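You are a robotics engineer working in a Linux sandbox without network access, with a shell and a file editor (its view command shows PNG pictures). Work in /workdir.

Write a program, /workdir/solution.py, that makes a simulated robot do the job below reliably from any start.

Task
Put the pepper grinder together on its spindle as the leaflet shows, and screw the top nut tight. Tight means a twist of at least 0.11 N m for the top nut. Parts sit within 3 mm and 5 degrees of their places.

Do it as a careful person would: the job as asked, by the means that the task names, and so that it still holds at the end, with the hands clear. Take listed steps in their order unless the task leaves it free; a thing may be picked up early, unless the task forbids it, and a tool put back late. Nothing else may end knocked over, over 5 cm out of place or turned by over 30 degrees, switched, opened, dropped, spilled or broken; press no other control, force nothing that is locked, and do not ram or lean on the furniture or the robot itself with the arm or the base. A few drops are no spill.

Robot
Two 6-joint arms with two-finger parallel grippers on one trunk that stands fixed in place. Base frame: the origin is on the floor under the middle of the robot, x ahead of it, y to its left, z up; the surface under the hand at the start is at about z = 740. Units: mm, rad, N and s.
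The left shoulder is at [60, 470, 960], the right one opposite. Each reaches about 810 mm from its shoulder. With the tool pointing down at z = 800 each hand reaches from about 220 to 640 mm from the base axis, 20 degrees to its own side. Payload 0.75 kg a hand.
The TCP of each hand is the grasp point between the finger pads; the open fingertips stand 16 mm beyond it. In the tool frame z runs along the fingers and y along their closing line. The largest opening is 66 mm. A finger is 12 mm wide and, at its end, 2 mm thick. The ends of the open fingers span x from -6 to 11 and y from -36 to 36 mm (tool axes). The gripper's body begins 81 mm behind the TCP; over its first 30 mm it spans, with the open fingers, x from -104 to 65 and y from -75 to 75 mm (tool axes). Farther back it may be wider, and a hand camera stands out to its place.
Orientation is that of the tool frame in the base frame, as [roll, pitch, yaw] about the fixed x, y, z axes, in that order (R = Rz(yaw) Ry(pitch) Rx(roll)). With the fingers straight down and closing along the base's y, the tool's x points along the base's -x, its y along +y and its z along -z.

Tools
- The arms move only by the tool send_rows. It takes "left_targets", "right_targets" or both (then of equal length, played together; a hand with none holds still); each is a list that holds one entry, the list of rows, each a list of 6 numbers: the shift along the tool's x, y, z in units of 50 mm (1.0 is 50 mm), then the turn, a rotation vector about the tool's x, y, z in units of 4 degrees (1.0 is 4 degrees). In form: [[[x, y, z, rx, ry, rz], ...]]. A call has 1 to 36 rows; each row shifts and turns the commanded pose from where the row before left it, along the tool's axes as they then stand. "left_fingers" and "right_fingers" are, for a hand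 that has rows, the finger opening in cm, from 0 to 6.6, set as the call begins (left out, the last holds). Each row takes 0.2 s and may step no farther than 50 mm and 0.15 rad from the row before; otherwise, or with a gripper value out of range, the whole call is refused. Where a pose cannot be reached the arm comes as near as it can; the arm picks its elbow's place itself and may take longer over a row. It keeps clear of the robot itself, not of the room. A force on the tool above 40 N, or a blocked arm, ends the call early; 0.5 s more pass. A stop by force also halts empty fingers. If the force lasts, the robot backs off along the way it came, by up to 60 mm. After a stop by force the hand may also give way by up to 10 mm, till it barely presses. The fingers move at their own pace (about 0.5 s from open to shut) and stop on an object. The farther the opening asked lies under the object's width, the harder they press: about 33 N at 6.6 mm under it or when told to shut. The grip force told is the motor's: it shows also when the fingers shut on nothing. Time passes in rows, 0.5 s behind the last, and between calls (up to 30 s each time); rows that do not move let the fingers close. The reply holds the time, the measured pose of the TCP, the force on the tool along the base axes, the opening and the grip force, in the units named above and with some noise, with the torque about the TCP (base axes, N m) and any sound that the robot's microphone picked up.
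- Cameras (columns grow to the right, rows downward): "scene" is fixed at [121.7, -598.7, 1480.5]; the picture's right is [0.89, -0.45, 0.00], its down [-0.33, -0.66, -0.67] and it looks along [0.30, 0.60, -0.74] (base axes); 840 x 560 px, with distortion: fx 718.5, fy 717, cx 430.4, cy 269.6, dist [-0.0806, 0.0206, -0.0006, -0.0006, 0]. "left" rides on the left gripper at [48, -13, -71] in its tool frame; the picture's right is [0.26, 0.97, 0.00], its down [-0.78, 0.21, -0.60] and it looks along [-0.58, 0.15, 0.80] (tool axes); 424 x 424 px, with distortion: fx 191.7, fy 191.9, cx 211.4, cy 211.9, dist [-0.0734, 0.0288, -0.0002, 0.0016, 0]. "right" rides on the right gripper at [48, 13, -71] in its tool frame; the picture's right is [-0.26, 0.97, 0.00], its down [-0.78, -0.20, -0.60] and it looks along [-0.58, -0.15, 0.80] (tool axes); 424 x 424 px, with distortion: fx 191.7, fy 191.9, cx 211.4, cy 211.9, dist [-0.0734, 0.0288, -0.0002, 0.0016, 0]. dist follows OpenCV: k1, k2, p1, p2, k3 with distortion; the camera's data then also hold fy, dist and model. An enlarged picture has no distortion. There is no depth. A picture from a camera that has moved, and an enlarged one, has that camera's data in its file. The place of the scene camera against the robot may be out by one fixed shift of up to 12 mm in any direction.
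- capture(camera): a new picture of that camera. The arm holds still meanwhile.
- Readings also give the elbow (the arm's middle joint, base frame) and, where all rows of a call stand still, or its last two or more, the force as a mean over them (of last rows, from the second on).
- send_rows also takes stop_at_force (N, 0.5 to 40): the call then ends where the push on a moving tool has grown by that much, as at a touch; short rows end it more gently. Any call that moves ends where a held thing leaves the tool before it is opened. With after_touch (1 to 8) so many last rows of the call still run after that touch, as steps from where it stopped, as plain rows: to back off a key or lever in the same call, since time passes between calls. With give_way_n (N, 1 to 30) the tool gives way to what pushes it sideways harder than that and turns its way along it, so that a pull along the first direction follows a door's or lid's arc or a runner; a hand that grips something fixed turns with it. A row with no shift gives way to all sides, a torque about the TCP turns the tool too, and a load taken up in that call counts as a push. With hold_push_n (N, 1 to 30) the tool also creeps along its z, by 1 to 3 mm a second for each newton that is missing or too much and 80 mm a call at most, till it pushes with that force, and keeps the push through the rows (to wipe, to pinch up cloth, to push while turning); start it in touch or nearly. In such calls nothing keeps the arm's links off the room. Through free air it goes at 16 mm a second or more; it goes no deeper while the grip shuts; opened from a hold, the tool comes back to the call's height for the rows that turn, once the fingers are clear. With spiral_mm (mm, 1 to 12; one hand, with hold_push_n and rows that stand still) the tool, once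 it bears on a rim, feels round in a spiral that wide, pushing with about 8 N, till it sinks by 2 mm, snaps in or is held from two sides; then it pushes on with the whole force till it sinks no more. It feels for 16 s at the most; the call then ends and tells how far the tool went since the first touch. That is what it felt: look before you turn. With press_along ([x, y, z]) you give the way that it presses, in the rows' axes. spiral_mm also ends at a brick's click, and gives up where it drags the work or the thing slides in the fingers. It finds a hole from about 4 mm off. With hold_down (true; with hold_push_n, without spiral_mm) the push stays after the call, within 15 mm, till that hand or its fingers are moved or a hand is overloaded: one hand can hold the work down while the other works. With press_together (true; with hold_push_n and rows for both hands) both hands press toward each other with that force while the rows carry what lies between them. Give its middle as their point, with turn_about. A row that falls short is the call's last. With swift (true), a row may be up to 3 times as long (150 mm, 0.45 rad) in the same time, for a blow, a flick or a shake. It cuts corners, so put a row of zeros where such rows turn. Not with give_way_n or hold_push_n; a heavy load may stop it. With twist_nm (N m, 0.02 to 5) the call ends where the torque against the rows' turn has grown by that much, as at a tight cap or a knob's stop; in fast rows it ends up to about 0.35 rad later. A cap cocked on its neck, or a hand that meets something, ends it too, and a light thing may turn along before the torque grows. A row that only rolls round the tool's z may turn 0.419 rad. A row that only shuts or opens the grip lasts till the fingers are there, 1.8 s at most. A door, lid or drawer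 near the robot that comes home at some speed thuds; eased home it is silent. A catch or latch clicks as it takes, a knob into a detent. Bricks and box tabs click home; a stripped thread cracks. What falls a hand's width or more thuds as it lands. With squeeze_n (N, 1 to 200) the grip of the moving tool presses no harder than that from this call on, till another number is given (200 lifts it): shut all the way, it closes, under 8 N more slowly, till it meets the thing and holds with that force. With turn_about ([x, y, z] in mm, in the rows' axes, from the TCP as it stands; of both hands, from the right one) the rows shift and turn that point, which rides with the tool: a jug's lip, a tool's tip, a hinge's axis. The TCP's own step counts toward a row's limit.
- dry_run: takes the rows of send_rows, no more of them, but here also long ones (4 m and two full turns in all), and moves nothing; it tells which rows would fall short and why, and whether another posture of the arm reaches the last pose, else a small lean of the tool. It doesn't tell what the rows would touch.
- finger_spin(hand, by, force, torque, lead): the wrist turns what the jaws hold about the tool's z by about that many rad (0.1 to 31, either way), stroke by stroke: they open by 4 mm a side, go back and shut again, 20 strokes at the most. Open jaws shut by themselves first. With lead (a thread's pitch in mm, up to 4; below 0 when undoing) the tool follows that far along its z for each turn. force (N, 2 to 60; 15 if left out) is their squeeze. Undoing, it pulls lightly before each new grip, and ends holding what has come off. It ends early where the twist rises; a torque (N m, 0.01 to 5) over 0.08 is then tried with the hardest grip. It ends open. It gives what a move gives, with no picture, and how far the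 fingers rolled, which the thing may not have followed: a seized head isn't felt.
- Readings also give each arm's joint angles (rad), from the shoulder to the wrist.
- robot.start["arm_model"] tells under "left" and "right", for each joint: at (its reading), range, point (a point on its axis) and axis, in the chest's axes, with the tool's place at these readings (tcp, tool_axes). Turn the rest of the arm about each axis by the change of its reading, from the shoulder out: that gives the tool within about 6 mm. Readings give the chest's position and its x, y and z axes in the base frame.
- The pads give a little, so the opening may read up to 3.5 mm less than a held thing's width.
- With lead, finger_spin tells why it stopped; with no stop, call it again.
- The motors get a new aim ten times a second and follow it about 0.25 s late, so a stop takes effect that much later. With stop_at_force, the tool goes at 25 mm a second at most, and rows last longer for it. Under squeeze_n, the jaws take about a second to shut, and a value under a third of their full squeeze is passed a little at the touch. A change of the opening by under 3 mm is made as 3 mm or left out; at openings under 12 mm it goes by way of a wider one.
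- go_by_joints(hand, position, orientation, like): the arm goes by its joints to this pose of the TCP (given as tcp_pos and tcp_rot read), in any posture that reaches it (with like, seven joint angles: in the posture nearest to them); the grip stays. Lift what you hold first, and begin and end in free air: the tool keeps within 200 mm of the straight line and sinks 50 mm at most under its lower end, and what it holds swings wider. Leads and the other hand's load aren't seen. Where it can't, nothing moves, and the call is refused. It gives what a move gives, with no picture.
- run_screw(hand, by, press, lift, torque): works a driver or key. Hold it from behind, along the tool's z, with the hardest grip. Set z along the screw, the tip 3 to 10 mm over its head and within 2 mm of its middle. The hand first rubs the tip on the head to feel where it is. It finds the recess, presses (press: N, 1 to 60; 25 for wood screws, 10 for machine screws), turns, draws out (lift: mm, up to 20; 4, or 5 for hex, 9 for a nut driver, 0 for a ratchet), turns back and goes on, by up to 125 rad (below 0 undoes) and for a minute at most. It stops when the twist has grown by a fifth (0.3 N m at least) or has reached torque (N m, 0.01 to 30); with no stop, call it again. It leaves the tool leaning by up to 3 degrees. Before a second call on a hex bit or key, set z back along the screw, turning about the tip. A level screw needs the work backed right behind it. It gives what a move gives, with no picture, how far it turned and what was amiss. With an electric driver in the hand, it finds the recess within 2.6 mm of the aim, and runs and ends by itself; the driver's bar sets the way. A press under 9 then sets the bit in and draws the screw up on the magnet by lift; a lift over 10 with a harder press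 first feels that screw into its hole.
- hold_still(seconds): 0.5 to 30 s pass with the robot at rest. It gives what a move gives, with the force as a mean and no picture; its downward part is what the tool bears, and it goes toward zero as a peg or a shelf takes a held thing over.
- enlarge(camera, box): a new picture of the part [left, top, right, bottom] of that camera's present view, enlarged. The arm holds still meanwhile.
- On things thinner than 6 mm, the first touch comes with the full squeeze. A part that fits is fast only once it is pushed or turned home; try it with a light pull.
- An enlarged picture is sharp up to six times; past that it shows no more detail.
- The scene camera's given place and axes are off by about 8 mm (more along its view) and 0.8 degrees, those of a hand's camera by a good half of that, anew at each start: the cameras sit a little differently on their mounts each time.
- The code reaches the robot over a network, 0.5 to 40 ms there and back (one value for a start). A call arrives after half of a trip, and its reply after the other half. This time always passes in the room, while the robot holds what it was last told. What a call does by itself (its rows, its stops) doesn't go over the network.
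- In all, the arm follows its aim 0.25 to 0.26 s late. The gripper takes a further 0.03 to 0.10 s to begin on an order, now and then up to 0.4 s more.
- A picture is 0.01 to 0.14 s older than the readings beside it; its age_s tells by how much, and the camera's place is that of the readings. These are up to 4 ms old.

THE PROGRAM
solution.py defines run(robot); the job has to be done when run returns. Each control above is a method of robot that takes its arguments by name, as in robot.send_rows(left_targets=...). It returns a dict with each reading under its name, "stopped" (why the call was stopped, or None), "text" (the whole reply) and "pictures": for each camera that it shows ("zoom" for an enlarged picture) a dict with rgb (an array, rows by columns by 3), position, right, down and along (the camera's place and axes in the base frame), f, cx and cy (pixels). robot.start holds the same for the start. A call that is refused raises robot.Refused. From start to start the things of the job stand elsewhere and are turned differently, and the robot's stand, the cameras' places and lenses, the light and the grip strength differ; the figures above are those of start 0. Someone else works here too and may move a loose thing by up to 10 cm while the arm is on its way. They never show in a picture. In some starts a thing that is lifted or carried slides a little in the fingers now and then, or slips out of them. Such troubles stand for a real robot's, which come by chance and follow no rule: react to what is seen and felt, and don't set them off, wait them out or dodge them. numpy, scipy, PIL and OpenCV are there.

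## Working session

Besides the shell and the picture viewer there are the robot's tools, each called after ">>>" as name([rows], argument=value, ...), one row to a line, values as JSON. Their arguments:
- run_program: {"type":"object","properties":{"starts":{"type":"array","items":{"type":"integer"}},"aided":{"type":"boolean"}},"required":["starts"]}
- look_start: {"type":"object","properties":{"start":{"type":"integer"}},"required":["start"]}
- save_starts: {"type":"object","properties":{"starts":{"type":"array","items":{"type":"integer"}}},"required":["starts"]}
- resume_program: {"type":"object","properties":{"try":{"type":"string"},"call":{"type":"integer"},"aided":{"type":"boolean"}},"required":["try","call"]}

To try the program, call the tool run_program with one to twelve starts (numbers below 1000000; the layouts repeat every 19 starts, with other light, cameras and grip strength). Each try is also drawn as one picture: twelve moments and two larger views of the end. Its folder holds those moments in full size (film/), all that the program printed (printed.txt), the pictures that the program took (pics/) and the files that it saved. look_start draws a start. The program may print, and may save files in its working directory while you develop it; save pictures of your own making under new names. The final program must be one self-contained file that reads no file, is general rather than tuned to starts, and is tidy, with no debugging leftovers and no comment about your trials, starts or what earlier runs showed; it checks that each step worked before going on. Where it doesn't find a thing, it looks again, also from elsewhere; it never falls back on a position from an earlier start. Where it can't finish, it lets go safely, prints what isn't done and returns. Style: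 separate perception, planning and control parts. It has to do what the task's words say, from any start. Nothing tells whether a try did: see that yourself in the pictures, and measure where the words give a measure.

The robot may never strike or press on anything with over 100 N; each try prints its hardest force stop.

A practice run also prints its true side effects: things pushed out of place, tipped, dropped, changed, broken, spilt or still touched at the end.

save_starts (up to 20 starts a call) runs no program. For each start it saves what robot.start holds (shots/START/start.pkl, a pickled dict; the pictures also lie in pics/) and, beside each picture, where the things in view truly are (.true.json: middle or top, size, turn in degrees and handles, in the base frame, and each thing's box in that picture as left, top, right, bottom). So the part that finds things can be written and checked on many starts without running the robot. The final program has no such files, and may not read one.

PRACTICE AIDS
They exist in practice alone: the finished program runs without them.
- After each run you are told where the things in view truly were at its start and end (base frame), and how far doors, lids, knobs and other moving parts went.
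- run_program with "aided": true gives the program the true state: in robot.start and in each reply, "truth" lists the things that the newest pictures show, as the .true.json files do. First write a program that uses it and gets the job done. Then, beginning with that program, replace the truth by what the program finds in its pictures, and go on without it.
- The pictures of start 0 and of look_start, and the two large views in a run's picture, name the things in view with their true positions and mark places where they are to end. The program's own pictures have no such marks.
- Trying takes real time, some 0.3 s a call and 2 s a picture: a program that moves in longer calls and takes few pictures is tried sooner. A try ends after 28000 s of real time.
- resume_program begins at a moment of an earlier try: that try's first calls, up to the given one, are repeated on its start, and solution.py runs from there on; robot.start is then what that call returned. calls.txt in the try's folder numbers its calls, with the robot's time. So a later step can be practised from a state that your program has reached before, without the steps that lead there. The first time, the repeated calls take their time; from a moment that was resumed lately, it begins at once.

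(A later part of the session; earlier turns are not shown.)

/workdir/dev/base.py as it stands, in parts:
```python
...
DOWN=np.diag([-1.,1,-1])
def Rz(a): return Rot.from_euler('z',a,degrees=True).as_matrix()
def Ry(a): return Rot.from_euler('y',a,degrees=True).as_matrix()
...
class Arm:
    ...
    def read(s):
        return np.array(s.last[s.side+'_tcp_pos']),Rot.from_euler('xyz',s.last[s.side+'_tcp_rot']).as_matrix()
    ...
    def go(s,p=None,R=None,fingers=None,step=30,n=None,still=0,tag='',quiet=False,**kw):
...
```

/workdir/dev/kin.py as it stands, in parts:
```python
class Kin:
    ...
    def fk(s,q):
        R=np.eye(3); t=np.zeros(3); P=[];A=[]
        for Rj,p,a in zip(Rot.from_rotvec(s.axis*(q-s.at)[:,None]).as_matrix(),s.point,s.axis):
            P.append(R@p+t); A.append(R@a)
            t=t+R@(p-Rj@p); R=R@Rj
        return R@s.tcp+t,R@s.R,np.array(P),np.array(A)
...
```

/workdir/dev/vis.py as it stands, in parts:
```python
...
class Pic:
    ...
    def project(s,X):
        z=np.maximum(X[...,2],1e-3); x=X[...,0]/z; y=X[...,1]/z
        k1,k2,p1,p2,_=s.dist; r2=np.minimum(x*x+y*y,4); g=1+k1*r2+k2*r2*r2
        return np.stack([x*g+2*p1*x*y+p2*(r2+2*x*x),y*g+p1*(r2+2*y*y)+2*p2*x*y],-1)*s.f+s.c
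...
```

```bash
cd /workdir; cat > dev/step.py <<'EOF'
import pickle,sys
sys.path.insert(0,'dev')
from vis import *
exec(open('dev/kin.py').read())
np.set_printoptions(precision=2,suppress=True,linewidth=200)
D=pickle.load(open('runs/008_start3/log.pkl','rb')); K=Kin(D['start']['arm_model']['right'])
L=D['log']
def centre(p):
    g=cv2.GaussianBlur(p['rgb'].astype(np.float32),(0,0),1.0)
    d=g[...,0]-g[...,2]; lo,hi=np.percentile(d,[3,60]); m=np.clip((hi*0.6+lo*0.4-d)/(hi-lo)*5+0.5,0,1)
    n,lab,st,c=cv2.connectedComponentsWithStats((m>0.5).astype(np.uint8))
    k=min([i for i in range(1,n) if st[i,4]>5000],key=lambda i:np.linalg.norm(c[i]-212))
    w=m*cv2.dilate((lab==k).astype(np.uint8),np.ones((5,5)))
    y,x=np.mgrid[:424,:424]; return np.array([(w*x).sum(),(w*y).sum()])/w.sum()
for j in range(5):
    rows=[];last=None
    for l in L:
        if l['kind']=='go': last=l; continue
        if l['tag']!='j%d'%j: continue
        pic=Pic(l['pic']); uv=centre(l['pic'])
        q=np.array(last['r']['right_joint angles'])[[0,1,3,4,5,6]]
        if not rows:
            ray=pic.R@pic.ray(uv); X=pic.pos+ray*(755-pic.pos[2])/ray[2]; uv0=uv; q0=q; qq0=last['q']; a0=last['aim']
            _,_,P,A=K.fk(q); v=-np.cross(A[j],X-P[j]); G=pic.project((X+v*1e-3-pic.pos)@pic.R)-uv; pr0=pic.project((X-pic.pos)@pic.R)
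            print('joint',j,'px/mrad',G,'aim-q',(a0-q0)*1e3)
        pr=pic.project((X-pic.pos)@pic.R)-pr0
        rows.append([(last['aim'][j]-q0[j])*1e3,(q[j]-q0[j])*1e3,(last['q'][j]-qq0[j])*1e3,pr@G/(G@G),(uv-uv0)@G/(G@G),np.cross(np.r_[uv-uv0,0],np.r_[G,0])[2]/(G@G),*(np.delete(q-q0,j)*1e3)])
    print('aim read fused campose true perp others'); print(np.array(rows))
EOF
python3 dev/step.py
```

```text
joint 0 px/mrad [-1.14  0.86] aim-q [ 0.1  -1.19  7.03  3.3  -2.48  1.06]
aim read fused campose true perp others
[[ 0.1   0.    0.    0.    0.    0.    0.    0.    0.    0.    0.  ]
 [ 1.1   0.    0.    0.05  0.02  0.14  0.    0.    0.    0.    0.  ]
 [ 2.1   0.   -0.08  0.29  0.12  0.34  0.    2.    0.    0.    0.  ]
 [ 3.1   0.    0.02  0.35  0.31  0.62  0.    2.    0.    0.    0.  ]
 [ 4.1   0.    0.38  1.15  0.95  1.01  0.    2.    0.    0.    0.  ]
 [ 5.1   0.    0.4   1.23  1.16  1.25  0.    2.    0.    0.    0.  ]
 [ 6.1   0.    0.36  1.46  1.28  1.53  0.    2.    0.    0.    0.  ]
 [ 7.1   3.    3.89  5.18  4.67  2.2   0.    4.    0.   -1.    0.  ]
 [ 8.1   3.    3.91  5.22  4.8   2.61  0.    4.    0.   -1.    0.  ]
 [ 9.1   5.    5.39  6.4   5.92  3.    0.    4.    0.   -1.    2.  ]
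 [10.1   9.    9.17  7.71  7.82  3.49  0.    5.   -3.   -1.    2.  ]
 [11.1  10.    9.59  7.62  7.86  3.68  0.    5.   -3.   -1.    2.  ]
 [12.1  10.    9.69  7.84  7.92  3.88  0.    5.   -3.   -3.    2.  ]
 [11.1  10.    9.69  7.84  7.97  4.09  0.    5.   -3.   -3.    2.  ]
 [10.1  10.    9.72  9.01  9.03  4.28  0.    5.   -2.   -3.    2.  ]
 [ 9.1  10.    9.82  9.13  9.26  4.39  0.    5.   -2.   -3.    2.  ]
 [ 8.1  10.    9.82  9.32  9.3   4.56  0.    5.   -2.   -3.    2.  ]
 [ 7.1  10.    9.82  9.42  9.31  4.64  0.    5.   -2.   -3.    2.  ]
 [ 6.1  10.    9.82  9.24  9.31  4.64  0.    5.   -2.   -1.    2.  ]
 [ 5.1   9.    9.22  9.48  8.84  4.58  0.    5.   -2.   -1.    0.  ]
 [ 4.1   9.    9.12  9.49  8.77  4.5   0.    5.   -2.   -1.    0.  ]
 [ 3.1   5.    5.34  6.56  6.3   4.29  0.    5.    0.   -1.    0.  ]
 [ 2.1   5.    5.41  6.46  6.36  4.19  0.    5.    0.   -1.    0.  ]
 [ 1.1   5.    5.23  6.14  6.1   4.09  0.    4.    0.   -1.    0.  ]
 [ 0.1   5.    5.13  6.16  6.03  4.07  0.    4.    0.   -1.    0.  ]
 [-0.9   2.    2.03  3.62  3.13  3.69  0.    4.    0.   -1.    0.  ]
 [-1.9   2.    1.85  3.14  2.86  3.6   0.    4.    0.   -1.    0.  ]
 [-2.9   2.    1.7   0.7   0.43  3.74  0.    4.   -2.   -1.    6.  ]
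 [-3.9   2.    1.77  0.32  0.1   3.73  0.    4.   -3.   -1.    6.  ]
 [-4.9   2.    1.77  0.29  0.01  3.72  0.    4.   -3.   -1.    6.  ]
 [-5.9   0.    0.47 -0.62 -1.02  3.56  0.    4.   -3.   -1.    6.  ]
 [-6.9   0.    0.37 -0.84 -1.12  3.52  0.    4.   -3.   -1.    6.  ]
 [-7.9   0.   -0.29 -1.78 -2.3   3.27  2.    4.   -3.   -1.    6.  ]
 [-6.9   0.   -0.39 -1.85 -2.41  3.14  2.    4.   -3.   -1.    6.  ]
 [-5.9   0.   -0.39 -2.02 -2.51  3.08  2.    4.   -3.   -1.    6.  ]
 [-4.9   0.   -0.47 -2.07 -2.62  3.03  2.    4.   -3.   -1.    6.  ]
 [-3.9   0.   -0.57 -2.07 -2.71  3.03  2.    4.   -3.   -1.    6.  ]
 [-2.9   0.   -0.57 -2.11 -2.76  3.03  2.    4.   -3.   -1.    6.  ]
 [-1.9   0.   -0.57 -2.15 -2.77  3.13  2.    4.   -3.   -1.    6.  ]
 [-0.9   0.   -0.47 -2.21 -2.62  3.31  2.    4.   -3.   -1.    7.  ]
 [ 0.1   0.   -0.06 -0.3  -0.88  4.38  2.    4.   -2.    0.    2.  ]
 [ 1.1   0.   -0.06 -0.12 -0.78  4.18  2.    4.   -2.    0.    2.  ]
 [ 2.1   0.    0.02 -0.29 -0.67  4.    2.    2.   -2.    0.    2.  ]]
joint 1 px/mrad [0.33 0.88] aim-q [ 2.1  -3.19  5.03  5.3  -2.48 -0.94]
aim read fused campose true perp others
[[ -3.19   0.     0.     0.     0.     0.     0.     0.     0.     0.     0.  ]
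 [ -1.69   0.     0.    -0.01  -0.03  -0.21   0.     0.     0.     0.     0.  ]
 [ -0.19   0.     0.03   0.05  -0.04  -0.42   0.     0.     0.     0.     0.  ]
 [  1.31   0.     0.17  -2.67  -2.54  -1.27   0.     0.     0.    -1.     0.  ]
 [  2.81   0.    -0.2   -2.17  -2.35  -1.35   0.     2.     0.    -1.     0.  ]
 [  4.31   0.     0.29  -3.52  -4.17  -2.19   0.     2.     0.    -5.     0.  ]
 [  5.81   1.     1.12  -1.54  -1.8   -1.77   0.     2.     0.    -5.     0.  ]
 [  7.31   1.     1.25  -1.2   -1.41  -1.83   0.     2.     0.    -5.     0.  ]
 [  8.81   1.     1.25  -0.67  -1.16  -1.97   0.     2.     0.    -5.     0.  ]
 [  7.31   1.     1.25   0.23  -0.74  -2.02   0.     3.     0.    -5.     0.  ]
 [  5.81   1.     1.37   0.53  -0.43  -2.1    0.     3.     0.    -5.     0.  ]
 [  4.31   1.     1.45   2.     0.89  -1.83   0.     3.     0.    -3.     0.  ]
 [  2.81   1.     1.57   1.94   1.14  -1.88   0.     3.     0.    -3.     0.  ]
 [  1.31   1.     1.81   4.17   3.89  -1.25   0.     2.     0.    -1.     0.  ]
 [ -0.19   3.     2.63   9.02   8.76  -0.04   0.     2.     2.     2.     0.  ]
 [ -1.69   3.     2.72   2.27   1.5   -3.14   2.     2.     0.    -3.     2.  ]
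 [ -3.19   3.     2.72   2.44   1.38  -3.21   2.     2.     0.    -3.     2.  ]
 [ -4.69   1.     1.81   2.42   1.53  -3.15   2.     2.     0.    -3.     2.  ]
 [ -6.19   1.     1.81   2.35   1.59  -3.13   2.     2.     0.    -3.     2.  ]
 [ -7.69   1.     1.69   5.26   4.44  -2.23   2.     2.     0.    -1.     2.  ]
 [ -9.19   1.     1.81   8.88   9.29  -0.9    2.     2.     0.     2.     2.  ]
 [-10.69   1.     1.45   1.74   1.61  -3.08   2.     2.     0.    -3.     2.  ]
 [-12.19   1.     1.45   1.86   1.71  -3.05   2.     2.     0.    -3.     2.  ]
 [-13.69   1.     1.3    1.69   1.67  -3.07   2.     2.     0.    -3.     2.  ]
 [-15.19   1.     1.15   1.8    1.57  -3.06   2.     2.     0.    -3.     2.  ]
 [-16.69   1.     0.96   5.22   5.09  -1.99   2.     2.     0.     0.     2.  ]
 [-18.19   1.     0.81   5.45   5.25  -1.93   2.     2.     0.     0.     2.  ]
 [-19.69   0.     0.53   5.     4.77  -2.09   2.     2.     0.     0.     2.  ]
 [-21.19   0.     0.32   4.48   4.17  -2.23   2.     2.     0.     0.     2.  ]
 [-22.69  -4.    -4.17  -3.48  -3.45  -3.86   2.     2.     0.    -1.     2.  ]
 [-24.19  -6.    -5.2   -3.37  -3.53  -3.97   3.     2.     0.    -1.     2.  ]
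 [-25.69  -6.    -5.72  -3.61  -5.01  -4.18   3.     2.     0.    -1.     2.  ]
 [-27.19  -7.    -6.66  -3.94  -5.22  -4.21   3.     3.     0.    -1.     2.  ]
 [-28.69  -7.    -6.78  -0.99  -2.03  -3.31   3.     2.     0.     0.     2.  ]
 [-30.19  -7.    -7.2   -2.16  -2.72  -3.49   3.     2.     0.     0.     2.  ]
 [-28.69  -7.    -7.53  -2.6   -3.09  -3.62   3.     2.     0.     0.     2.  ]
 [-27.19  -9.    -8.52  -3.19  -3.66  -3.84   3.     2.     0.     2.     2.  ]
 [-25.69  -9.    -8.93  -3.59  -4.08  -3.99   3.     2.     0.     2.     2.  ]
 [-24.19  -9.    -9.02  -3.7   -4.43  -4.1    3.     2.     0.     2.     2.  ]
 [-22.69  -9.    -9.21  -7.51  -7.9   -5.12   3.     2.     0.    -1.     2.  ]
 [-21.19  -9.    -9.48 -10.22 -10.47  -6.06   3.     3.     0.    -5.     2.  ]
 [-19.69  -9.    -9.51 -10.04 -10.27  -6.03   3.     3.     0.    -5.     2.  ]
 [-18.19 -11.   -10.35  -6.   -10.17  -6.51   3.     3.     0.    -5.     2.  ]
 [-16.69 -11.   -10.26  -5.1   -5.62  -4.7    3.     3.     0.    -1.     2.  ]
 [-15.19 -11.   -10.26  -5.27  -5.69  -4.81   3.     3.     0.    -1.     2.  ]
 [-13.69 -11.   -10.27  -7.61  -8.02  -5.51   3.     3.     0.    -3.     2.  ]
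 [-12.19 -11.   -10.27  -4.69  -4.91  -6.96   3.     3.     2.    -1.     4.  ]
 [-10.69 -11.   -10.39  -4.72  -4.93  -7.03   3.     3.     2.    -1.     4.  ]
 [ -9.19 -11.   -10.39  -4.75  -4.95  -7.09   3.     3.     2.    -1.     2.  ]
 [ -7.69 -11.   -10.29  -6.87  -7.29  -7.83   3.     3.     2.    -3.     2.  ]
 [ -6.19 -11.   -10.16  -6.42  -6.9   -7.82   3.     3.     2.    -3.     2.  ]
 [ -4.69  -9.    -8.59  -1.49  -1.82  -6.53   3.     3.     2.    -1.     2.  ]
 [ -3.19  -9.    -8.59  -1.41  -1.81  -6.57   3.     3.     2.    -1.     2.  ]
 [ -1.69  -9.    -8.47  -1.15  -1.57  -6.53   3.     3.     2.    -1.     2.  ]
 [ -0.19  -9.    -8.35  -0.88  -1.24  -6.56   3.     3.     2.    -1.     2.  ]
 [  1.31  -7.    -7.09  -3.88  -3.38  -7.42   3.     3.     2.    -3.     2.  ]
 [  2.81  -7.    -6.91  -3.49  -2.89  -7.44   3.     5.     2.    -3.     2.  ]
 [  4.31  -4.    -3.44   0.9    0.39  -7.1    3.     5.     2.    -5.     2.  ]
 [  5.81  -2.    -2.04   1.     0.73  -7.24   3.     5.     2.    -5.     2.  ]]
joint 2 px/mrad [0.87 1.48] aim-q [-0.9   7.81  0.03  3.3   2.52 -2.94]
aim read fused campose true perp others
[[  0.03   0.     0.     0.     0.     0.     0.     0.     0.     0.     0.  ]
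 [  1.53   0.    -0.08   1.57   1.71  -0.07   0.     3.     0.     0.     0.  ]
 [  3.03   0.    -0.08   1.7    1.86  -0.12   0.     3.     0.     0.     0.  ]
 [  4.53   0.     0.1    2.07   2.18  -0.12   0.     3.     0.     0.     0.  ]
 [  6.03   0.     0.22   2.3    2.52  -0.16   0.     3.     0.     0.     0.  ]
 [  7.53   5.     5.05   7.18   6.88   0.1    0.     3.     0.     0.     0.  ]
 [  9.03   5.     5.24   7.56   7.22   0.13   0.     3.     0.     0.     0.  ]
 [ 10.53   5.     5.29   7.95   7.47   0.11   0.     3.     0.     0.     0.  ]
 [ 12.03   5.     5.53   8.17   7.85   0.13   0.     3.     0.     0.     0.  ]
 [ 13.53  12.    11.96  13.68  13.49   0.45   0.     3.     0.     0.     0.  ]
 [ 15.03  12.    12.09  14.03  13.73   0.45   0.     3.     2.     0.     0.  ]
 [ 16.53  12.    12.14  14.26  14.03   0.41   0.     3.     2.     0.     0.  ]
 [ 18.03  12.    12.74  15.62  15.4    0.48   0.     3.     2.     0.     0.  ]
 [ 19.53  14.    13.93  15.7   15.81   0.41   0.     3.     2.     0.     0.  ]
 [ 21.03  18.    18.04  20.27  20.09   0.61   0.     3.     2.     0.     0.  ]
 [ 19.53  18.    18.09  20.48  20.32   0.62   0.     3.     2.     0.     0.  ]
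 [ 18.03  18.    17.72  20.58  20.44   0.59   0.     5.     2.     0.     0.  ]
 [ 16.53  18.    17.52  22.33  22.91   0.82   0.     5.     2.     4.     0.  ]
 [ 15.03  18.    17.38  21.99  22.71   0.72   0.     5.     2.     4.     0.  ]
 [ 13.53  14.    14.22  21.2   21.43   0.64   0.     5.     2.     5.     0.  ]
 [ 12.03  12.    12.55  20.13  20.19   2.36   0.     5.    -2.     5.     0.  ]
 [ 10.53  12.    12.48  20.44  19.94   2.59   0.     5.    -2.     5.     2.  ]
 [  9.03   7.     7.13  16.53  16.39   2.24   0.     7.    -2.     7.     2.  ]
 [  7.53   5.     5.4   16.31  16.3    2.28   0.     7.    -2.     9.     2.  ]
 [  6.03   5.     5.07  12.5   12.77  -0.7    0.     7.     2.     4.     2.  ]
 [  4.53   5.     5.12  12.39  12.62  -0.95   0.     7.     2.     4.     2.  ]
 [  3.03   4.     4.03  11.31  11.66  -1.01   0.     7.     2.     4.     2.  ]
 [  1.53   4.     3.9   11.02  11.37  -1.05   0.     7.     2.     4.     2.  ]
 [  0.03   0.    -0.22   8.07   8.93  -1.15   0.     9.     2.     5.     2.  ]
 [ -1.47  -2.    -2.14   6.98   7.18   0.75   0.     9.     0.     5.     2.  ]
 [ -2.97  -3.    -3.25   6.71   6.86   0.69   0.     9.     0.     7.     2.  ]
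 [ -4.47  -3.    -3.44   3.71   3.84   1.02   0.     9.    -2.     4.     2.  ]
 [ -5.97  -3.    -3.23   3.58   3.63   0.99   0.     9.    -2.     2.     2.  ]
 [ -7.47  -3.    -3.31   3.1    3.27   0.98   0.     9.    -2.     2.     2.  ]
 [ -8.97  -3.    -3.43   2.76   2.89   0.95   0.     9.    -2.     2.     2.  ]
 [-10.47 -10.   -10.18  -2.41  -1.82   0.66   0.     9.    -2.     4.     2.  ]
 [-11.97 -14.   -13.63  -4.29  -3.74   0.66   0.     9.    -2.     5.     2.  ]
 [-10.47 -14.   -13.71  -4.37  -3.97   0.63   0.     9.    -2.     5.     2.  ]
 [ -8.97 -14.   -13.71  -4.35  -3.95   0.6    0.     9.    -2.     5.     2.  ]
 [ -7.47 -14.   -13.66  -4.09  -3.8    0.64   0.     9.    -2.     5.     2.  ]
 [ -5.97 -14.   -13.53  -4.    -3.65   0.63   0.     9.    -2.     5.     2.  ]
 [ -4.47  -9.    -9.17  -2.1   -2.06   0.54   0.     9.    -2.     2.     2.  ]
 [ -2.97  -9.    -9.04  -1.96  -1.75   0.57   0.     9.    -2.     2.     2.  ]
 [ -1.47  -7.    -6.65   1.96   2.59   0.95   0.     9.    -2.     5.     2.  ]
 [  0.03  -7.    -6.65   2.15   2.77   0.96   0.     9.    -2.     5.     2.  ]
 [  1.53  -7.    -6.65   2.26   2.86   0.96   0.     9.    -2.     5.     2.  ]
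 [  3.03  -5.    -5.06   3.08   3.73   1.     0.     9.    -2.     5.     2.  ]
 [  4.53  -3.    -3.38   4.68   4.99   1.03   0.     9.    -2.     4.     2.  ]
 [  6.03   0.     0.15   5.56   6.28   1.02   0.     9.    -2.     2.     2.  ]
 [  7.53   2.     1.97   7.17   7.88   1.07   0.     9.    -2.     2.     2.  ]
 [  9.03   4.     3.41  11.78  12.06   1.4    0.     9.    -2.     5.     2.  ]]
joint 3 px/mrad [-0.93  0.77] aim-q [-0.9  -1.19  5.03  5.3  -2.48 -4.94]
aim read fused campose true perp others
[[ 5.3   0.    0.    0.    0.    0.    0.    0.    0.    0.    0.  ]
 [ 6.8   0.    0.04  0.1   0.09  0.13  0.    0.    0.    0.    0.  ]
 [ 8.3   2.    2.03  1.94  1.72  0.33  0.    1.    0.    0.    0.  ]
 [ 9.8   2.    2.03  2.01  1.89  0.48  0.    1.    0.    0.    0.  ]
 [11.3   2.    2.03  2.26  2.01  0.68  0.    1.    0.    0.    0.  ]
 [12.8   2.    2.07  2.36  2.19  0.89  0.    1.    0.    0.    0.  ]
 [14.3   2.    1.9   4.11  3.91  1.14  2.    1.    0.    0.    0.  ]
 [15.8  12.   12.01 14.55 14.4   1.42  2.    1.    0.    0.   -4.  ]
 [17.3  12.   12.01 14.65 14.51  1.57  2.    1.    0.    0.   -4.  ]
 [18.8  12.   12.01 14.67 14.51  1.64  2.    1.    0.    0.   -4.  ]
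 [20.3  12.   12.06 14.71 14.56  1.7   2.    1.    0.    0.   -4.  ]
 [21.8  12.   12.06 14.78 14.65  1.82  2.    1.    0.    0.   -4.  ]
 [23.3  12.   12.06 15.03 14.66  1.9   2.    1.    0.    0.   -4.  ]
 [21.8  12.   12.06 15.07 14.72  1.91  2.    1.    0.    0.   -4.  ]
 [20.3  12.   12.06 15.12 14.83  2.06  2.    1.    0.    0.   -4.  ]
 [18.8  12.   12.06 15.16 14.9   2.17  2.    1.    0.    0.   -4.  ]
 [17.3  12.   12.06 15.34 14.92  2.17  2.    1.    0.    0.   -4.  ]
 [15.8  12.   12.06 15.34 14.93  2.22  2.    1.    0.    0.   -4.  ]
 [14.3  11.   10.89 12.64 12.28  2.16  2.    1.    0.    0.   -4.  ]
 [12.8  11.   10.85 12.55 12.16  2.27  2.    1.    0.    0.   -4.  ]
 [11.3  11.   10.85 12.51 12.15  2.39  2.    1.    0.    0.   -4.  ]
 [ 9.8  11.   10.85 12.56 12.06  2.47  2.    1.    0.    0.   -4.  ]
 [ 8.3   7.    6.97  9.52  9.39  2.33  2.    1.    0.    0.   -4.  ]
 [ 6.8   7.    6.97  9.39  9.21  2.35  2.    1.    0.    0.   -4.  ]
 [ 5.3   4.    3.94  6.2   6.47  2.38  2.    1.    0.    0.   -4.  ]
 [ 3.8   4.    3.94  6.1   6.3   2.4   2.    1.    0.    0.   -4.  ]
 [ 2.3   2.    1.8   3.8   3.32  2.35  2.    1.    0.    0.   -4.  ]
 [ 0.8   2.    1.8   3.48  3.14  2.32  2.    1.    0.    0.   -4.  ]
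 [-0.7  -1.   -1.23 -0.81 -0.16  2.18  2.    1.    0.    0.   -4.  ]
 [-2.2  -1.   -1.23 -0.87 -0.34  2.22  2.    1.    0.    0.   -4.  ]
 [-3.7  -5.   -5.25 -3.43 -3.79  2.21  2.    1.    0.    0.   -4.  ]
 [-5.2  -5.   -5.29 -3.53 -3.87  2.23  2.    1.    0.    0.   -4.  ]
 [-6.7  -8.   -8.32 -7.12 -7.42  2.18  2.    1.    0.    0.   -4.  ]
 [-5.2  -8.   -8.32 -7.22 -7.52  2.18  2.    1.    0.    0.   -4.  ]
 [-3.7  -8.   -8.32 -7.36 -7.57  2.22  2.    1.    0.    0.   -4.  ]
 [-2.2  -8.   -8.28 -7.36 -7.64  2.27  2.    1.    0.    0.   -4.  ]
 [-0.7  -8.   -8.24 -7.39 -7.64  2.3   2.    1.    0.    0.   -4.  ]
 [ 0.8  -8.   -8.16 -6.34 -6.5   2.48  2.    1.    0.    0.   -4.  ]
 [ 2.3  -8.   -8.16 -6.31 -6.45  2.47  2.    1.    0.    0.   -4.  ]
 [ 3.8  -8.   -8.12 -6.27 -6.36  2.64  2.    1.    0.    0.   -4.  ]
 [ 5.3  -8.   -8.12 -5.98 -6.28  2.8   2.    1.    0.    0.   -4.  ]
 [ 6.8   2.    1.89  4.85  4.44  7.3   2.    1.    0.    4.   -4.  ]
 [ 8.3   2.    1.92  5.12  4.58  6.97  2.    1.    0.    6.   -4.  ]]
joint 4 px/mrad [0.75 1.04] aim-q [-2.9  -2.19  5.03  6.3  -8.48 -0.94]
aim read fused campose true perp others
[[ -8.48   0.     0.     0.     0.     0.     0.     0.     0.     0.     0.  ]
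 [ -6.98   0.    -0.06  -0.05  -0.19   0.02   0.     0.     0.     0.     0.  ]
 [ -5.48  -2.    -1.67  -0.13  -0.14  -0.01   0.     0.     0.     0.     2.  ]
 [ -3.98  -2.    -1.7    0.18  -0.    -0.08   0.     0.     0.     0.     2.  ]
 [ -2.48  -2.    -1.64   0.26   0.13  -0.12   0.     0.     0.     2.     2.  ]
 [ -0.98  -2.    -1.6    0.39   0.37  -0.72   0.     0.     0.     2.     2.  ]
 [  0.52  -2.    -1.56   1.03   0.91  -1.93   0.     0.     0.     3.     2.  ]
 [  2.02  -2.    -1.52   1.2    1.18  -1.92   0.     0.     0.     3.     2.  ]
 [  3.52  -2.    -1.45   1.54   1.55  -1.91   0.     0.     0.     3.     2.  ]
 [  5.02   7.     7.58  10.69  10.3   -1.75   0.     0.     0.     3.     2.  ]
 [  6.52   8.     8.41  10.83  10.44  -1.76   0.     0.     0.     3.     2.  ]
 [  8.02   8.     8.41  11.04  10.63  -1.84   0.     0.     0.     3.     2.  ]
 [  9.52   8.     8.47  11.12  10.69  -1.82   0.     0.     0.     3.     2.  ]
 [  8.02   8.     8.47  11.23  10.74  -1.84   0.     0.     0.     3.     2.  ]
 [  6.52   8.     8.47  11.3   10.86  -1.86   0.     0.     0.     3.     2.  ]
 [  5.02   8.     8.55  11.34  10.93  -1.83   0.     0.     0.     3.     2.  ]
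 [  3.52   8.     8.55  11.42  10.96  -1.85   0.     0.     0.     3.     2.  ]
 [  2.02   8.     8.55  11.46  10.98  -1.87   0.     0.     0.     3.     2.  ]
 [  0.52   0.     0.61   3.55   3.05  -1.47   0.     0.     0.     2.     2.  ]
 [ -0.98   0.     0.52   3.66   3.32  -1.47   0.     0.     1.     2.     2.  ]
 [ -2.48   0.     0.5    4.21   3.61  -1.48   0.     0.     1.     2.     2.  ]
 [ -3.98   0.     0.5    4.25   3.77  -1.44   0.     0.     1.     2.     2.  ]
 [ -5.48   0.     0.5    4.17   3.68  -1.43   0.     0.     1.     2.     2.  ]
 [ -6.98   0.     0.52   3.71   3.41  -1.35   0.     0.     1.     2.     2.  ]
 [ -8.48  -4.    -3.52   0.16  -0.63  -0.8    0.     0.     1.     2.     2.  ]
 [ -9.98  -4.    -3.31   0.01  -0.84  -0.8    0.     0.     0.     2.     2.  ]
 [-11.48  -4.    -3.66  -0.11  -0.97  -0.77   0.     0.     0.     2.     2.  ]
 [-12.98  -4.    -3.74  -0.52  -1.3   -0.74   0.     0.     0.     2.     2.  ]
 [-14.48  -4.    -3.85  -1.17  -1.71  -0.74   0.     0.     0.     2.     2.  ]
 [-15.98  -7.    -6.71  -5.23  -5.66  -0.17   0.     0.     0.     0.     2.  ]
 [-17.48  -7.    -6.71  -5.56  -5.92  -0.13   0.     0.     0.     0.     2.  ]
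 [-18.98  -7.    -6.77  -5.95  -6.33  -0.11   0.     0.     0.     0.     2.  ]
 [-20.48 -11.   -10.79  -9.46  -9.93   0.57   0.     0.     0.     0.     2.  ]
 [-18.98 -11.   -10.62  -9.88 -10.35   0.62   0.     2.     0.     0.     2.  ]
 [-17.48 -11.   -10.76  -9.99 -10.51   0.66   0.     2.     0.     0.     2.  ]
 [-15.98 -13.   -12.76 -11.56 -11.87  -0.26   0.     0.     0.     0.     2.  ]
 [-14.48 -13.   -12.48 -10.93 -11.25  -1.14   0.     2.     0.     2.     2.  ]
 [-12.98 -13.   -12.48 -10.87 -11.15  -1.18   0.     2.     0.     2.     2.  ]
 [-11.48 -13.   -12.58 -10.35 -10.94  -1.19   0.     0.     0.     2.     2.  ]
 [ -9.98 -13.   -12.53 -10.26 -10.64  -1.21   0.     0.     0.     2.     2.  ]
 [ -8.48 -13.   -12.53  -9.85 -10.26  -1.22   0.     0.     0.     2.     2.  ]
 [ -6.98  -4.    -3.59  -1.68  -1.74  -0.97   0.     0.     0.     2.     0.  ]
 [ -5.48  -4.    -3.49  -1.32  -1.22  -0.96   0.     0.     0.     2.     0.  ]]
```

```bash
cd /workdir; cat > dev/e6.py <<'EOF'
def path(a,pts,R):
    rows=[]
    for p in pts:
        rows+=a.rows(p,R,step=50,n=1); a.p=np.array(p,float); a.R=R
    return rows
def run(robot):
    A={s:Arm(robot,s) for s in ('left','right')}
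    for s,a in A.items(): a.go([250,(1 if s=='left' else -1)*420,1060],DOWN,step=45,quiet=True)
    out=[]
    for tilt,y,yaw in ((0,150,0),(25,20,-20)):
      for mode in range(5):
        P={};R={};C={}
        for s,a in A.items():
            sg=1 if s=='left' else -1
            P[s]=np.array([330.+5*mode,sg*(y+90+3*mode),930]); az=np.degrees(np.arctan2(P[s][1]-sg*470,P[s][0]-60))
            R[s]=Rz(az*0.5)@Ry(-tilt)@DOWN; a.go(P[s]+[0,0,30],R[s],quiet=True); C[s]=np.zeros(3)
        def both(f):
            r=robot.send_rows(**{s+'_targets':[path(a,[P[s]+C[s]+np.array(d) for d in f],R[s])] for s,a in A.items()})
            return {s:np.array(r[s+'_tcp_pos'])-P[s] for s in A}
        f=[[(0,0,12),(0,0,9),(0,0,6),(0,0,3),(0,0,0)],
           [(0,0,12),(0,0,12)]+[(0,0,z) for z in np.arange(10.5,-.1,-1.5)],
           [(4,4,14),(4,4,14),(3,3,11),(2,2,8),(1,1,5),(0,0,2.5),(0,0,0)],
           [(0,0,20),(0,0,20),(0,0,12),(0,0,5),(0,0,0)],
           [(6,6,20),(6,6,20),(4,4,15),(2,2,10),(1,1,6),(.4,.4,3),(0.1,.1,1),(0,0,0)]][mode]
        E={s:[] for s in A}
        for i in range(8):
            e=both(f)
            for s in A:
                E[s].append(e[s])
                if i not in (1,2,7): C[s]-=e[s]*(1 if i==0 else 0.7)
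        e=both([(0,0,-2),(0,0,-4)]); e2=both([(0,0,-6),(0,0,-8)])
        for s in A: print(tilt,mode,s,' '.join('(%4.1f %4.1f %4.1f)'%tuple(v) for v in E[s]),'plunge',e[s]-E[s][-1],e2[s]-e[s])
EOF
cat dev/base.py dev/e6.py > solution.py
```

```text
(no output)
```

>>> run_program(starts=[3,6])

```text
start 3: the program ran to its end; ended at 200 s after 122 calls; force stops 0; side effects: none; picture: runs/009_start3/film.png
truly, at the start (base frame, mm): pepper grinder foot middle [451.0, -107.0, 823.0], turned 143.0 degrees; cone burr middle [337.0, -277.0, 749.0], turned -127.0 degrees; ring burr middle [452.0, 137.0, 748.0], turned -158.0 degrees; spindle bush middle [345.0, -21.0, 752.0], turned -116.0 degrees; pepper grinder barrel middle [332.0, 124.0, 787.0], turned -81.0 degrees; spindle guide middle [342.0, -117.0, 747.0], turned 50.0 degrees; pepper grinder head middle [408.0, 24.0, 756.0], turned 157.0 degrees; brass collar middle [479.0, -4.0, 744.0], turned 5.0 degrees; top nut middle [428.0, -315.0, 750.0], turned -94.0 degrees; leaflet middle [674.0, -115.0, 873.0], turned -90.0 degrees; leaflet middle [666.0, 310.0, 873.0], turned 90.0 degrees
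truly, at the end (base frame, mm): pepper grinder foot middle [451.0, -107.0, 823.0], turned 143.0 degrees; cone burr middle [337.0, -277.0, 749.0], turned -127.0 degrees; ring burr middle [452.0, 137.0, 748.0], turned -158.0 degrees; spindle bush middle [345.0, -21.0, 752.0], turned -116.0 degrees; pepper grinder barrel middle [332.0, 124.0, 787.0], turned -81.0 degrees; spindle guide middle [342.0, -117.0, 747.0], turned 50.0 degrees; pepper grinder head middle [408.0, 24.0, 756.0], turned 157.0 degrees; brass collar middle [479.0, -4.0, 744.0], turned 5.0 degrees; top nut middle [428.0, -315.0, 750.0], turned -94.0 degrees; leaflet middle [674.0, -115.0, 873.0], turned -90.0 degrees; leaflet middle [666.0, 310.0, 873.0], turned 90.0 degrees
 -0.7) (-0.1  0.0 -0.3) plunge [ 0.4  0.  -3.4] [-0.1  0.  -4.1]
0 3 right (-0.2  1.6  5.0) ( 0.0  1.0 -0.1) ( 0.1  0.5  0.2) ( 0.4  0.7 -0.3) (-0.3 -0.1  0.0) (-0.1 -0.1  0.3) ( 0.3  0.0  0.5) ( 0.3  0.0 -0.1) plunge [ 0.3  0.  -3.8] [-0.1  0.  -3.9]
0 4 left ( 2.2 -1.2  5.3) (-0.5 -1.0  0.4) (-0.6 -1.0  0.3) ( 0.0 -0.4 -0.1) (-0.7 -0.1  0.4) (-0.8 -0.5 -0.5) ( 0.1  0.0  0.5) ( 0.4  0.4  0.3) plunge [ 0.   0.  -4.1] [-0.3  0.2 -4.3]
0 4 right (-0.9  2.4  5.0) ( 0.8  0.4  0.3) ( 0.7 -0.1 -0.2) ( 0.9  0.0 -0.2) ( 0.4 -0.4 -0.6) ( 0.3 -0.5 -0.6) (-0.1 -0.6 -0.8) ( 0.2 -0.1 -0.1) plunge [ 0.2  0.1 -2.8] [ 0.4  0.2 -3.4]
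25 0 left ( 0.7 -0.4  6.6) ( 0.2 -0.5  0.2) (-0.1 -0.3  0.0) ( 0.1 -0.8  0.2) (-0.1 -0.2 -0.8) (-0.3  0.2 -1.0) (-0.4 -0.1 -0.4) (-0.5  0.1 -0.7) plunge [ 0.3 -0.3 -1. ] [ 0.1 -0.4 -4.7]
25 0 right ( 0.8 -0.3  5.6) ( 0.9 -0.3  0.0) (-0.1 -0.1 -0.3) (-0.3 -0.4 -0.6) (-0.2  0.0 -0.1) (-0.3 -0.2 -0.4) (-0.2  0.1  0.1) (-0.2  0.1  0.1) plunge [ 0.  -0.2 -3.5] [ 0.2  0.6 -3.7]
25 1 left (-1.8 -1.7  7.7) ( 1.3 -0.8 -0.2) ( 1.3 -0.6 -1.7) ( 1.7 -0.5 -1.1) ( 1.5  0.3 -1.7) ( 1.3  0.7 -1.5) ( 1.3 -0.8  0.4) ( 0.3 -0.1 -0.7) plunge [ 0.4 -0.2 -2.5] [ 0.  -0.2 -3.7]
25 1 right (-1.5  1.0  5.7) ( 0.5 -0.4 -0.7) ( 2.4 -0.9 -1.0) ( 2.5 -0.6 -0.8) ( 1.7 -0.3 -1.0) ( 1.0 -0.5 -1.1) ( 0.1  0.8 -0.1) ( 0.0  0.9 -0.2) plunge [-0.1 -0.3 -2.8] [ 0.4  0.2 -4.5]
25 2 left ( 3.4 -1.8  6.0) (-0.1  0.3 -0.4) ( 0.1  0.2  0.0) ( 0.2  0.7  0.1) (-0.5  0.3 -0.3) ( 0.0  0.2 -0.1) (-0.3 -0.2  0.0) ( 0.2  0.6 -0.3) plunge [ 0.4 -0.6 -3.7] [ 0.1  0.1 -4.9]
25 2 right ( 1.9  1.2  3.9) ( 1.1 -0.1 -0.1) ( 1.0 -0.9 -1.1) ( 0.9 -1.0 -1.5) ( 1.1 -1.0 -1.0) ( 0.4 -0.1 -0.3) (-0.1 -0.7 -1.2) ( 0.2  0.0  0.3) plunge [-0.1  0.2 -2.4] [ 0.5  0.  -4.2]
25 3 left ( 1.2 -2.2  6.0) ( 0.0  0.1  0.4) ( 0.5 -0.1 -0.1) ( 0.3  0.2  0.2) ( 0.1  0.6 -0.9) ( 0.2 -0.1  0.6) ( 0.0  0.6 -0.1) ( 0.3  0.4 -0.5) plunge [ 0.2 -0.2 -3.3] [ 0.2 -0.4 -5. ]
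25 3 right ( 3.1  0.8  2.3) ( 0.9 -2.3  1.1) ( 1.1 -2.0  1.2) ( 0.3 -1.0  0.9) ( 0.6 -0.5  0.4) (-0.2 -0.3 -0.9) ( 0.0  0.4  0.6) (-0.5 -0.1 -0.5) plunge [ 0.5  0.5 -3.3] [ 0.   0.2 -4.4]
25 4 left ( 3.2 -1.2  5.9) (-0.3  1.1  0.0) (-0.6  0.6  0.6) (-0.4  0.7 -0.3) ( 0.2  0.2 -0.6) (-0.2  0.2 -0.4) (-0.1  0.1  1.0) ( 0.2  0.0  0.4) plunge [-0.1 -0.6 -4.9] [ 0.  -0.3 -3.5]
25 4 right ( 2.9 -0.4  2.4) ( 1.0 -0.1  0.0) ( 1.2  0.1  0.5) ( 0.9  0.1 -0.1) ( 0.9 -0.2 -0.1) ( 0.7 -0.3 -0.5) (-0.5  0.2 -0.6) (-0.6  0.3 -0.5) plunge [ 0.3  0.5 -1.8] [ 0.   0.1 -4.5]

start 6: the program ran to its end; ended at 197 s after 122 calls; force stops 0; side effects: none; picture: runs/009_start6/film.png
truly, at the start (base frame, mm): pepper grinder foot middle [410.0, -124.0, 823.0], turned 58.0 degrees; cone burr middle [481.0, 39.0, 749.0], turned 88.0 degrees; ring burr middle [425.0, -204.0, 748.0], turned 172.0 degrees; spindle bush middle [392.0, 3.0, 752.0], turned 57.0 degrees; pepper grinder barrel middle [428.0, 124.0, 787.0], turned 63.0 degrees; spindle guide middle [313.0, -176.0, 747.0], turned -150.0 degrees; pepper grinder head middle [384.0, 265.0, 756.0], turned -160.0 degrees; brass collar middle [481.0, -112.0, 744.0], turned 150.0 degrees; top nut middle [487.0, -34.0, 750.0], turned 3.0 degrees; leaflet middle [674.0, -65.0, 873.0], turned -90.0 degrees; leaflet middle [666.0, 360.0, 873.0], turned 90.0 degrees
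truly, at the end (base frame, mm): pepper grinder foot middle [410.0, -124.0, 823.0], turned 58.0 degrees; cone burr middle [481.0, 39.0, 749.0], turned 88.0 degrees; ring burr middle [425.0, -204.0, 748.0], turned 172.0 degrees; spindle bush middle [392.0, 3.0, 752.0], turned 57.0 degrees; pepper grinder barrel middle [428.0, 124.0, 787.0], turned 63.0 degrees; spindle guide middle [313.0, -176.0, 747.0], turned -150.0 degrees; pepper grinder head middle [384.0, 265.0, 756.0], turned -160.0 degrees; brass collar middle [481.0, -112.0, 744.0], turned 150.0 degrees; top nut middle [487.0, -34.0, 750.0], turned 3.0 degrees; leaflet middle [674.0, -65.0, 873.0], turned -90.0 degrees; leaflet middle [666.0, 360.0, 873.0], turned 90.0 degrees
 -0.4) ( 0.3 -0.2  0.2) plunge [ 0.   0.1 -4.2] [ 0.1 -0.2 -3.2]
0 3 right ( 1.5 -0.2  4.0) ( 0.2  0.0 -0.1) (-1.6  1.6  1.4) (-1.4  2.0  0.9) (-0.6 -0.4 -0.4) ( 1.0 -0.1 -1.1) ( 0.5 -0.2  0.8) ( 0.3  0.0  1.3) plunge [-0.1 -0.3 -4.3] [-0.4 -0.4 -4.9]
0 4 left ( 2.3 -1.1  6.2) (-0.3 -1.3 -1.7) (-0.6 -1.0 -1.1) ( 0.5 -0.4 -0.3) ( 0.2  1.1 -0.7) (-0.3 -1.3  0.4) (-1.0  0.2 -1.0) (-0.3  0.3 -0.1) plunge [ 0.2 -0.2 -2.8] [-0.4  0.3 -3.7]
0 4 right ( 0.0  0.9  3.1) (-0.1  0.8  1.1) (-1.1  1.6  0.3) ( 0.4  0.9  1.6) ( 0.4  0.6  0.3) (-0.9 -0.6 -1.7) (-0.6 -0.4 -0.3) ( 0.3  0.2  0.8) plunge [-0.3 -0.1 -3.3] [ 0.4  0.2 -4.3]
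25 0 left (-0.8 -2.5  6.1) ( 1.2  1.3 -0.1) ( 1.3  1.1  0.0) ( 1.1  1.6 -0.8) ( 0.9  0.4  0.3) (-0.7  1.1 -1.7) (-0.3  0.3 -0.3) (-0.1  0.4  0.5) plunge [ 0.8 -1.6 -2.6] [ 0.3 -0.4 -3.3]
25 0 right ( 0.8 -0.3  5.1) ( 0.6 -0.2  0.3) (-0.4 -0.2 -0.5) (-0.8 -0.9 -1.8) (-0.2  0.3  0.7) (-0.3  0.7  0.3) (-0.2  0.7  0.4) (-0.8  0.1 -1.0) plunge [ 0.2  0.  -2.8] [ 0.1  0.1 -3.6]
25 1 left ( 0.0 -2.0  6.0) (-1.1  0.3 -0.1) ( 0.5  0.4 -0.3) ( 0.5 -0.3 -0.8) ( 0.6 -0.1 -0.9) ( 0.7  0.4 -1.1) ( 1.1 -0.7  0.3) ( 0.4  0.4 -1.5) plunge [ 0.3 -0.3 -2.1] [ 0.5 -0.4 -3.8]
25 1 right (-1.9  0.3  4.9) ( 0.8  0.0  0.6) ( 1.3  0.2  0.1) ( 1.7  0.1 -0.5) ( 2.0 -0.4 -0.8) ( 0.3  0.0 -1.2) ( 0.6  0.8  0.2) ( 0.4  0.5 -0.4) plunge [ 0.2 -0.5 -2.6] [ 0.5  1.1 -4.2]
25 2 left ( 3.8 -1.2  4.5) ( 0.5 -0.3  0.0) (-0.5 -0.9 -0.1) ( 1.2 -0.6  0.2) (-1.7  0.7 -0.1) (-0.1  1.0  1.0) ( 0.2  0.0 -0.6) (-0.3  0.4 -1.4) plunge [ 0.2 -0.6 -2.6] [ 0.3 -0.2 -4.1]
25 2 right ( 2.4  1.8  4.7) ( 0.4 -0.9 -1.9) ( 0.0 -1.6 -2.8) (-0.1 -1.4 -2.8) ( 0.2 -1.2 -1.8) ( 0.2 -0.3 -0.2) (-0.3 -0.5 -1.1) (-0.6 -0.5 -1.3) plunge [ 0.6  0.1 -0.3] [ 0.4  0.7 -3.8]
25 3 left ( 0.9 -3.2  5.4) ( 0.5  0.4 -1.1) ( 0.5  1.4 -0.3) ( 0.9  0.0 -0.4) ( 0.6  1.6  0.9) ( 1.6  0.7 -0.4) ( 0.7  1.0 -0.4) ( 0.0  0.0  0.3) plunge [-0.4  0.5 -3.6] [ 0.2 -0.5 -3.9]
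25 3 right ( 1.1  1.1  2.7) ( 0.9  0.2  0.9) ( 1.0  0.5  0.0) ( 0.7  0.3 -0.7) ( 0.1 -1.2 -0.3) ( 0.4  0.2  0.5) ( 0.6  0.5  0.2) (-0.1 -0.4 -1.2) plunge [-0.1  0.  -3.1] [ 0.2  0.4 -3.8]
25 4 left ( 4.1 -0.7  4.4) (-0.7  0.6  0.6) (-0.9  1.3  0.3) (-1.4  1.3 -0.2) ( 0.6 -1.1  0.3) (-0.3  0.1  1.0) (-0.3  0.5 -0.7) ( 0.7 -0.2  0.5) plunge [-0.2  0.2 -3.9] [ 0.2 -0.5 -4.8]
25 4 right ( 3.1  0.4  3.4) (-0.6 -1.0 -2.0) (-0.6 -0.8 -1.9) ( 0.2  0.0 -0.9) ( 0.1 -0.2 -0.7) ( 0.2  0.2 -0.5) (-0.2 -0.5 -0.9) ( 0.5  0.1  0.1) plunge [-0.3  0.5 -1.9] [ 0.2  0.3 -4.4]
```

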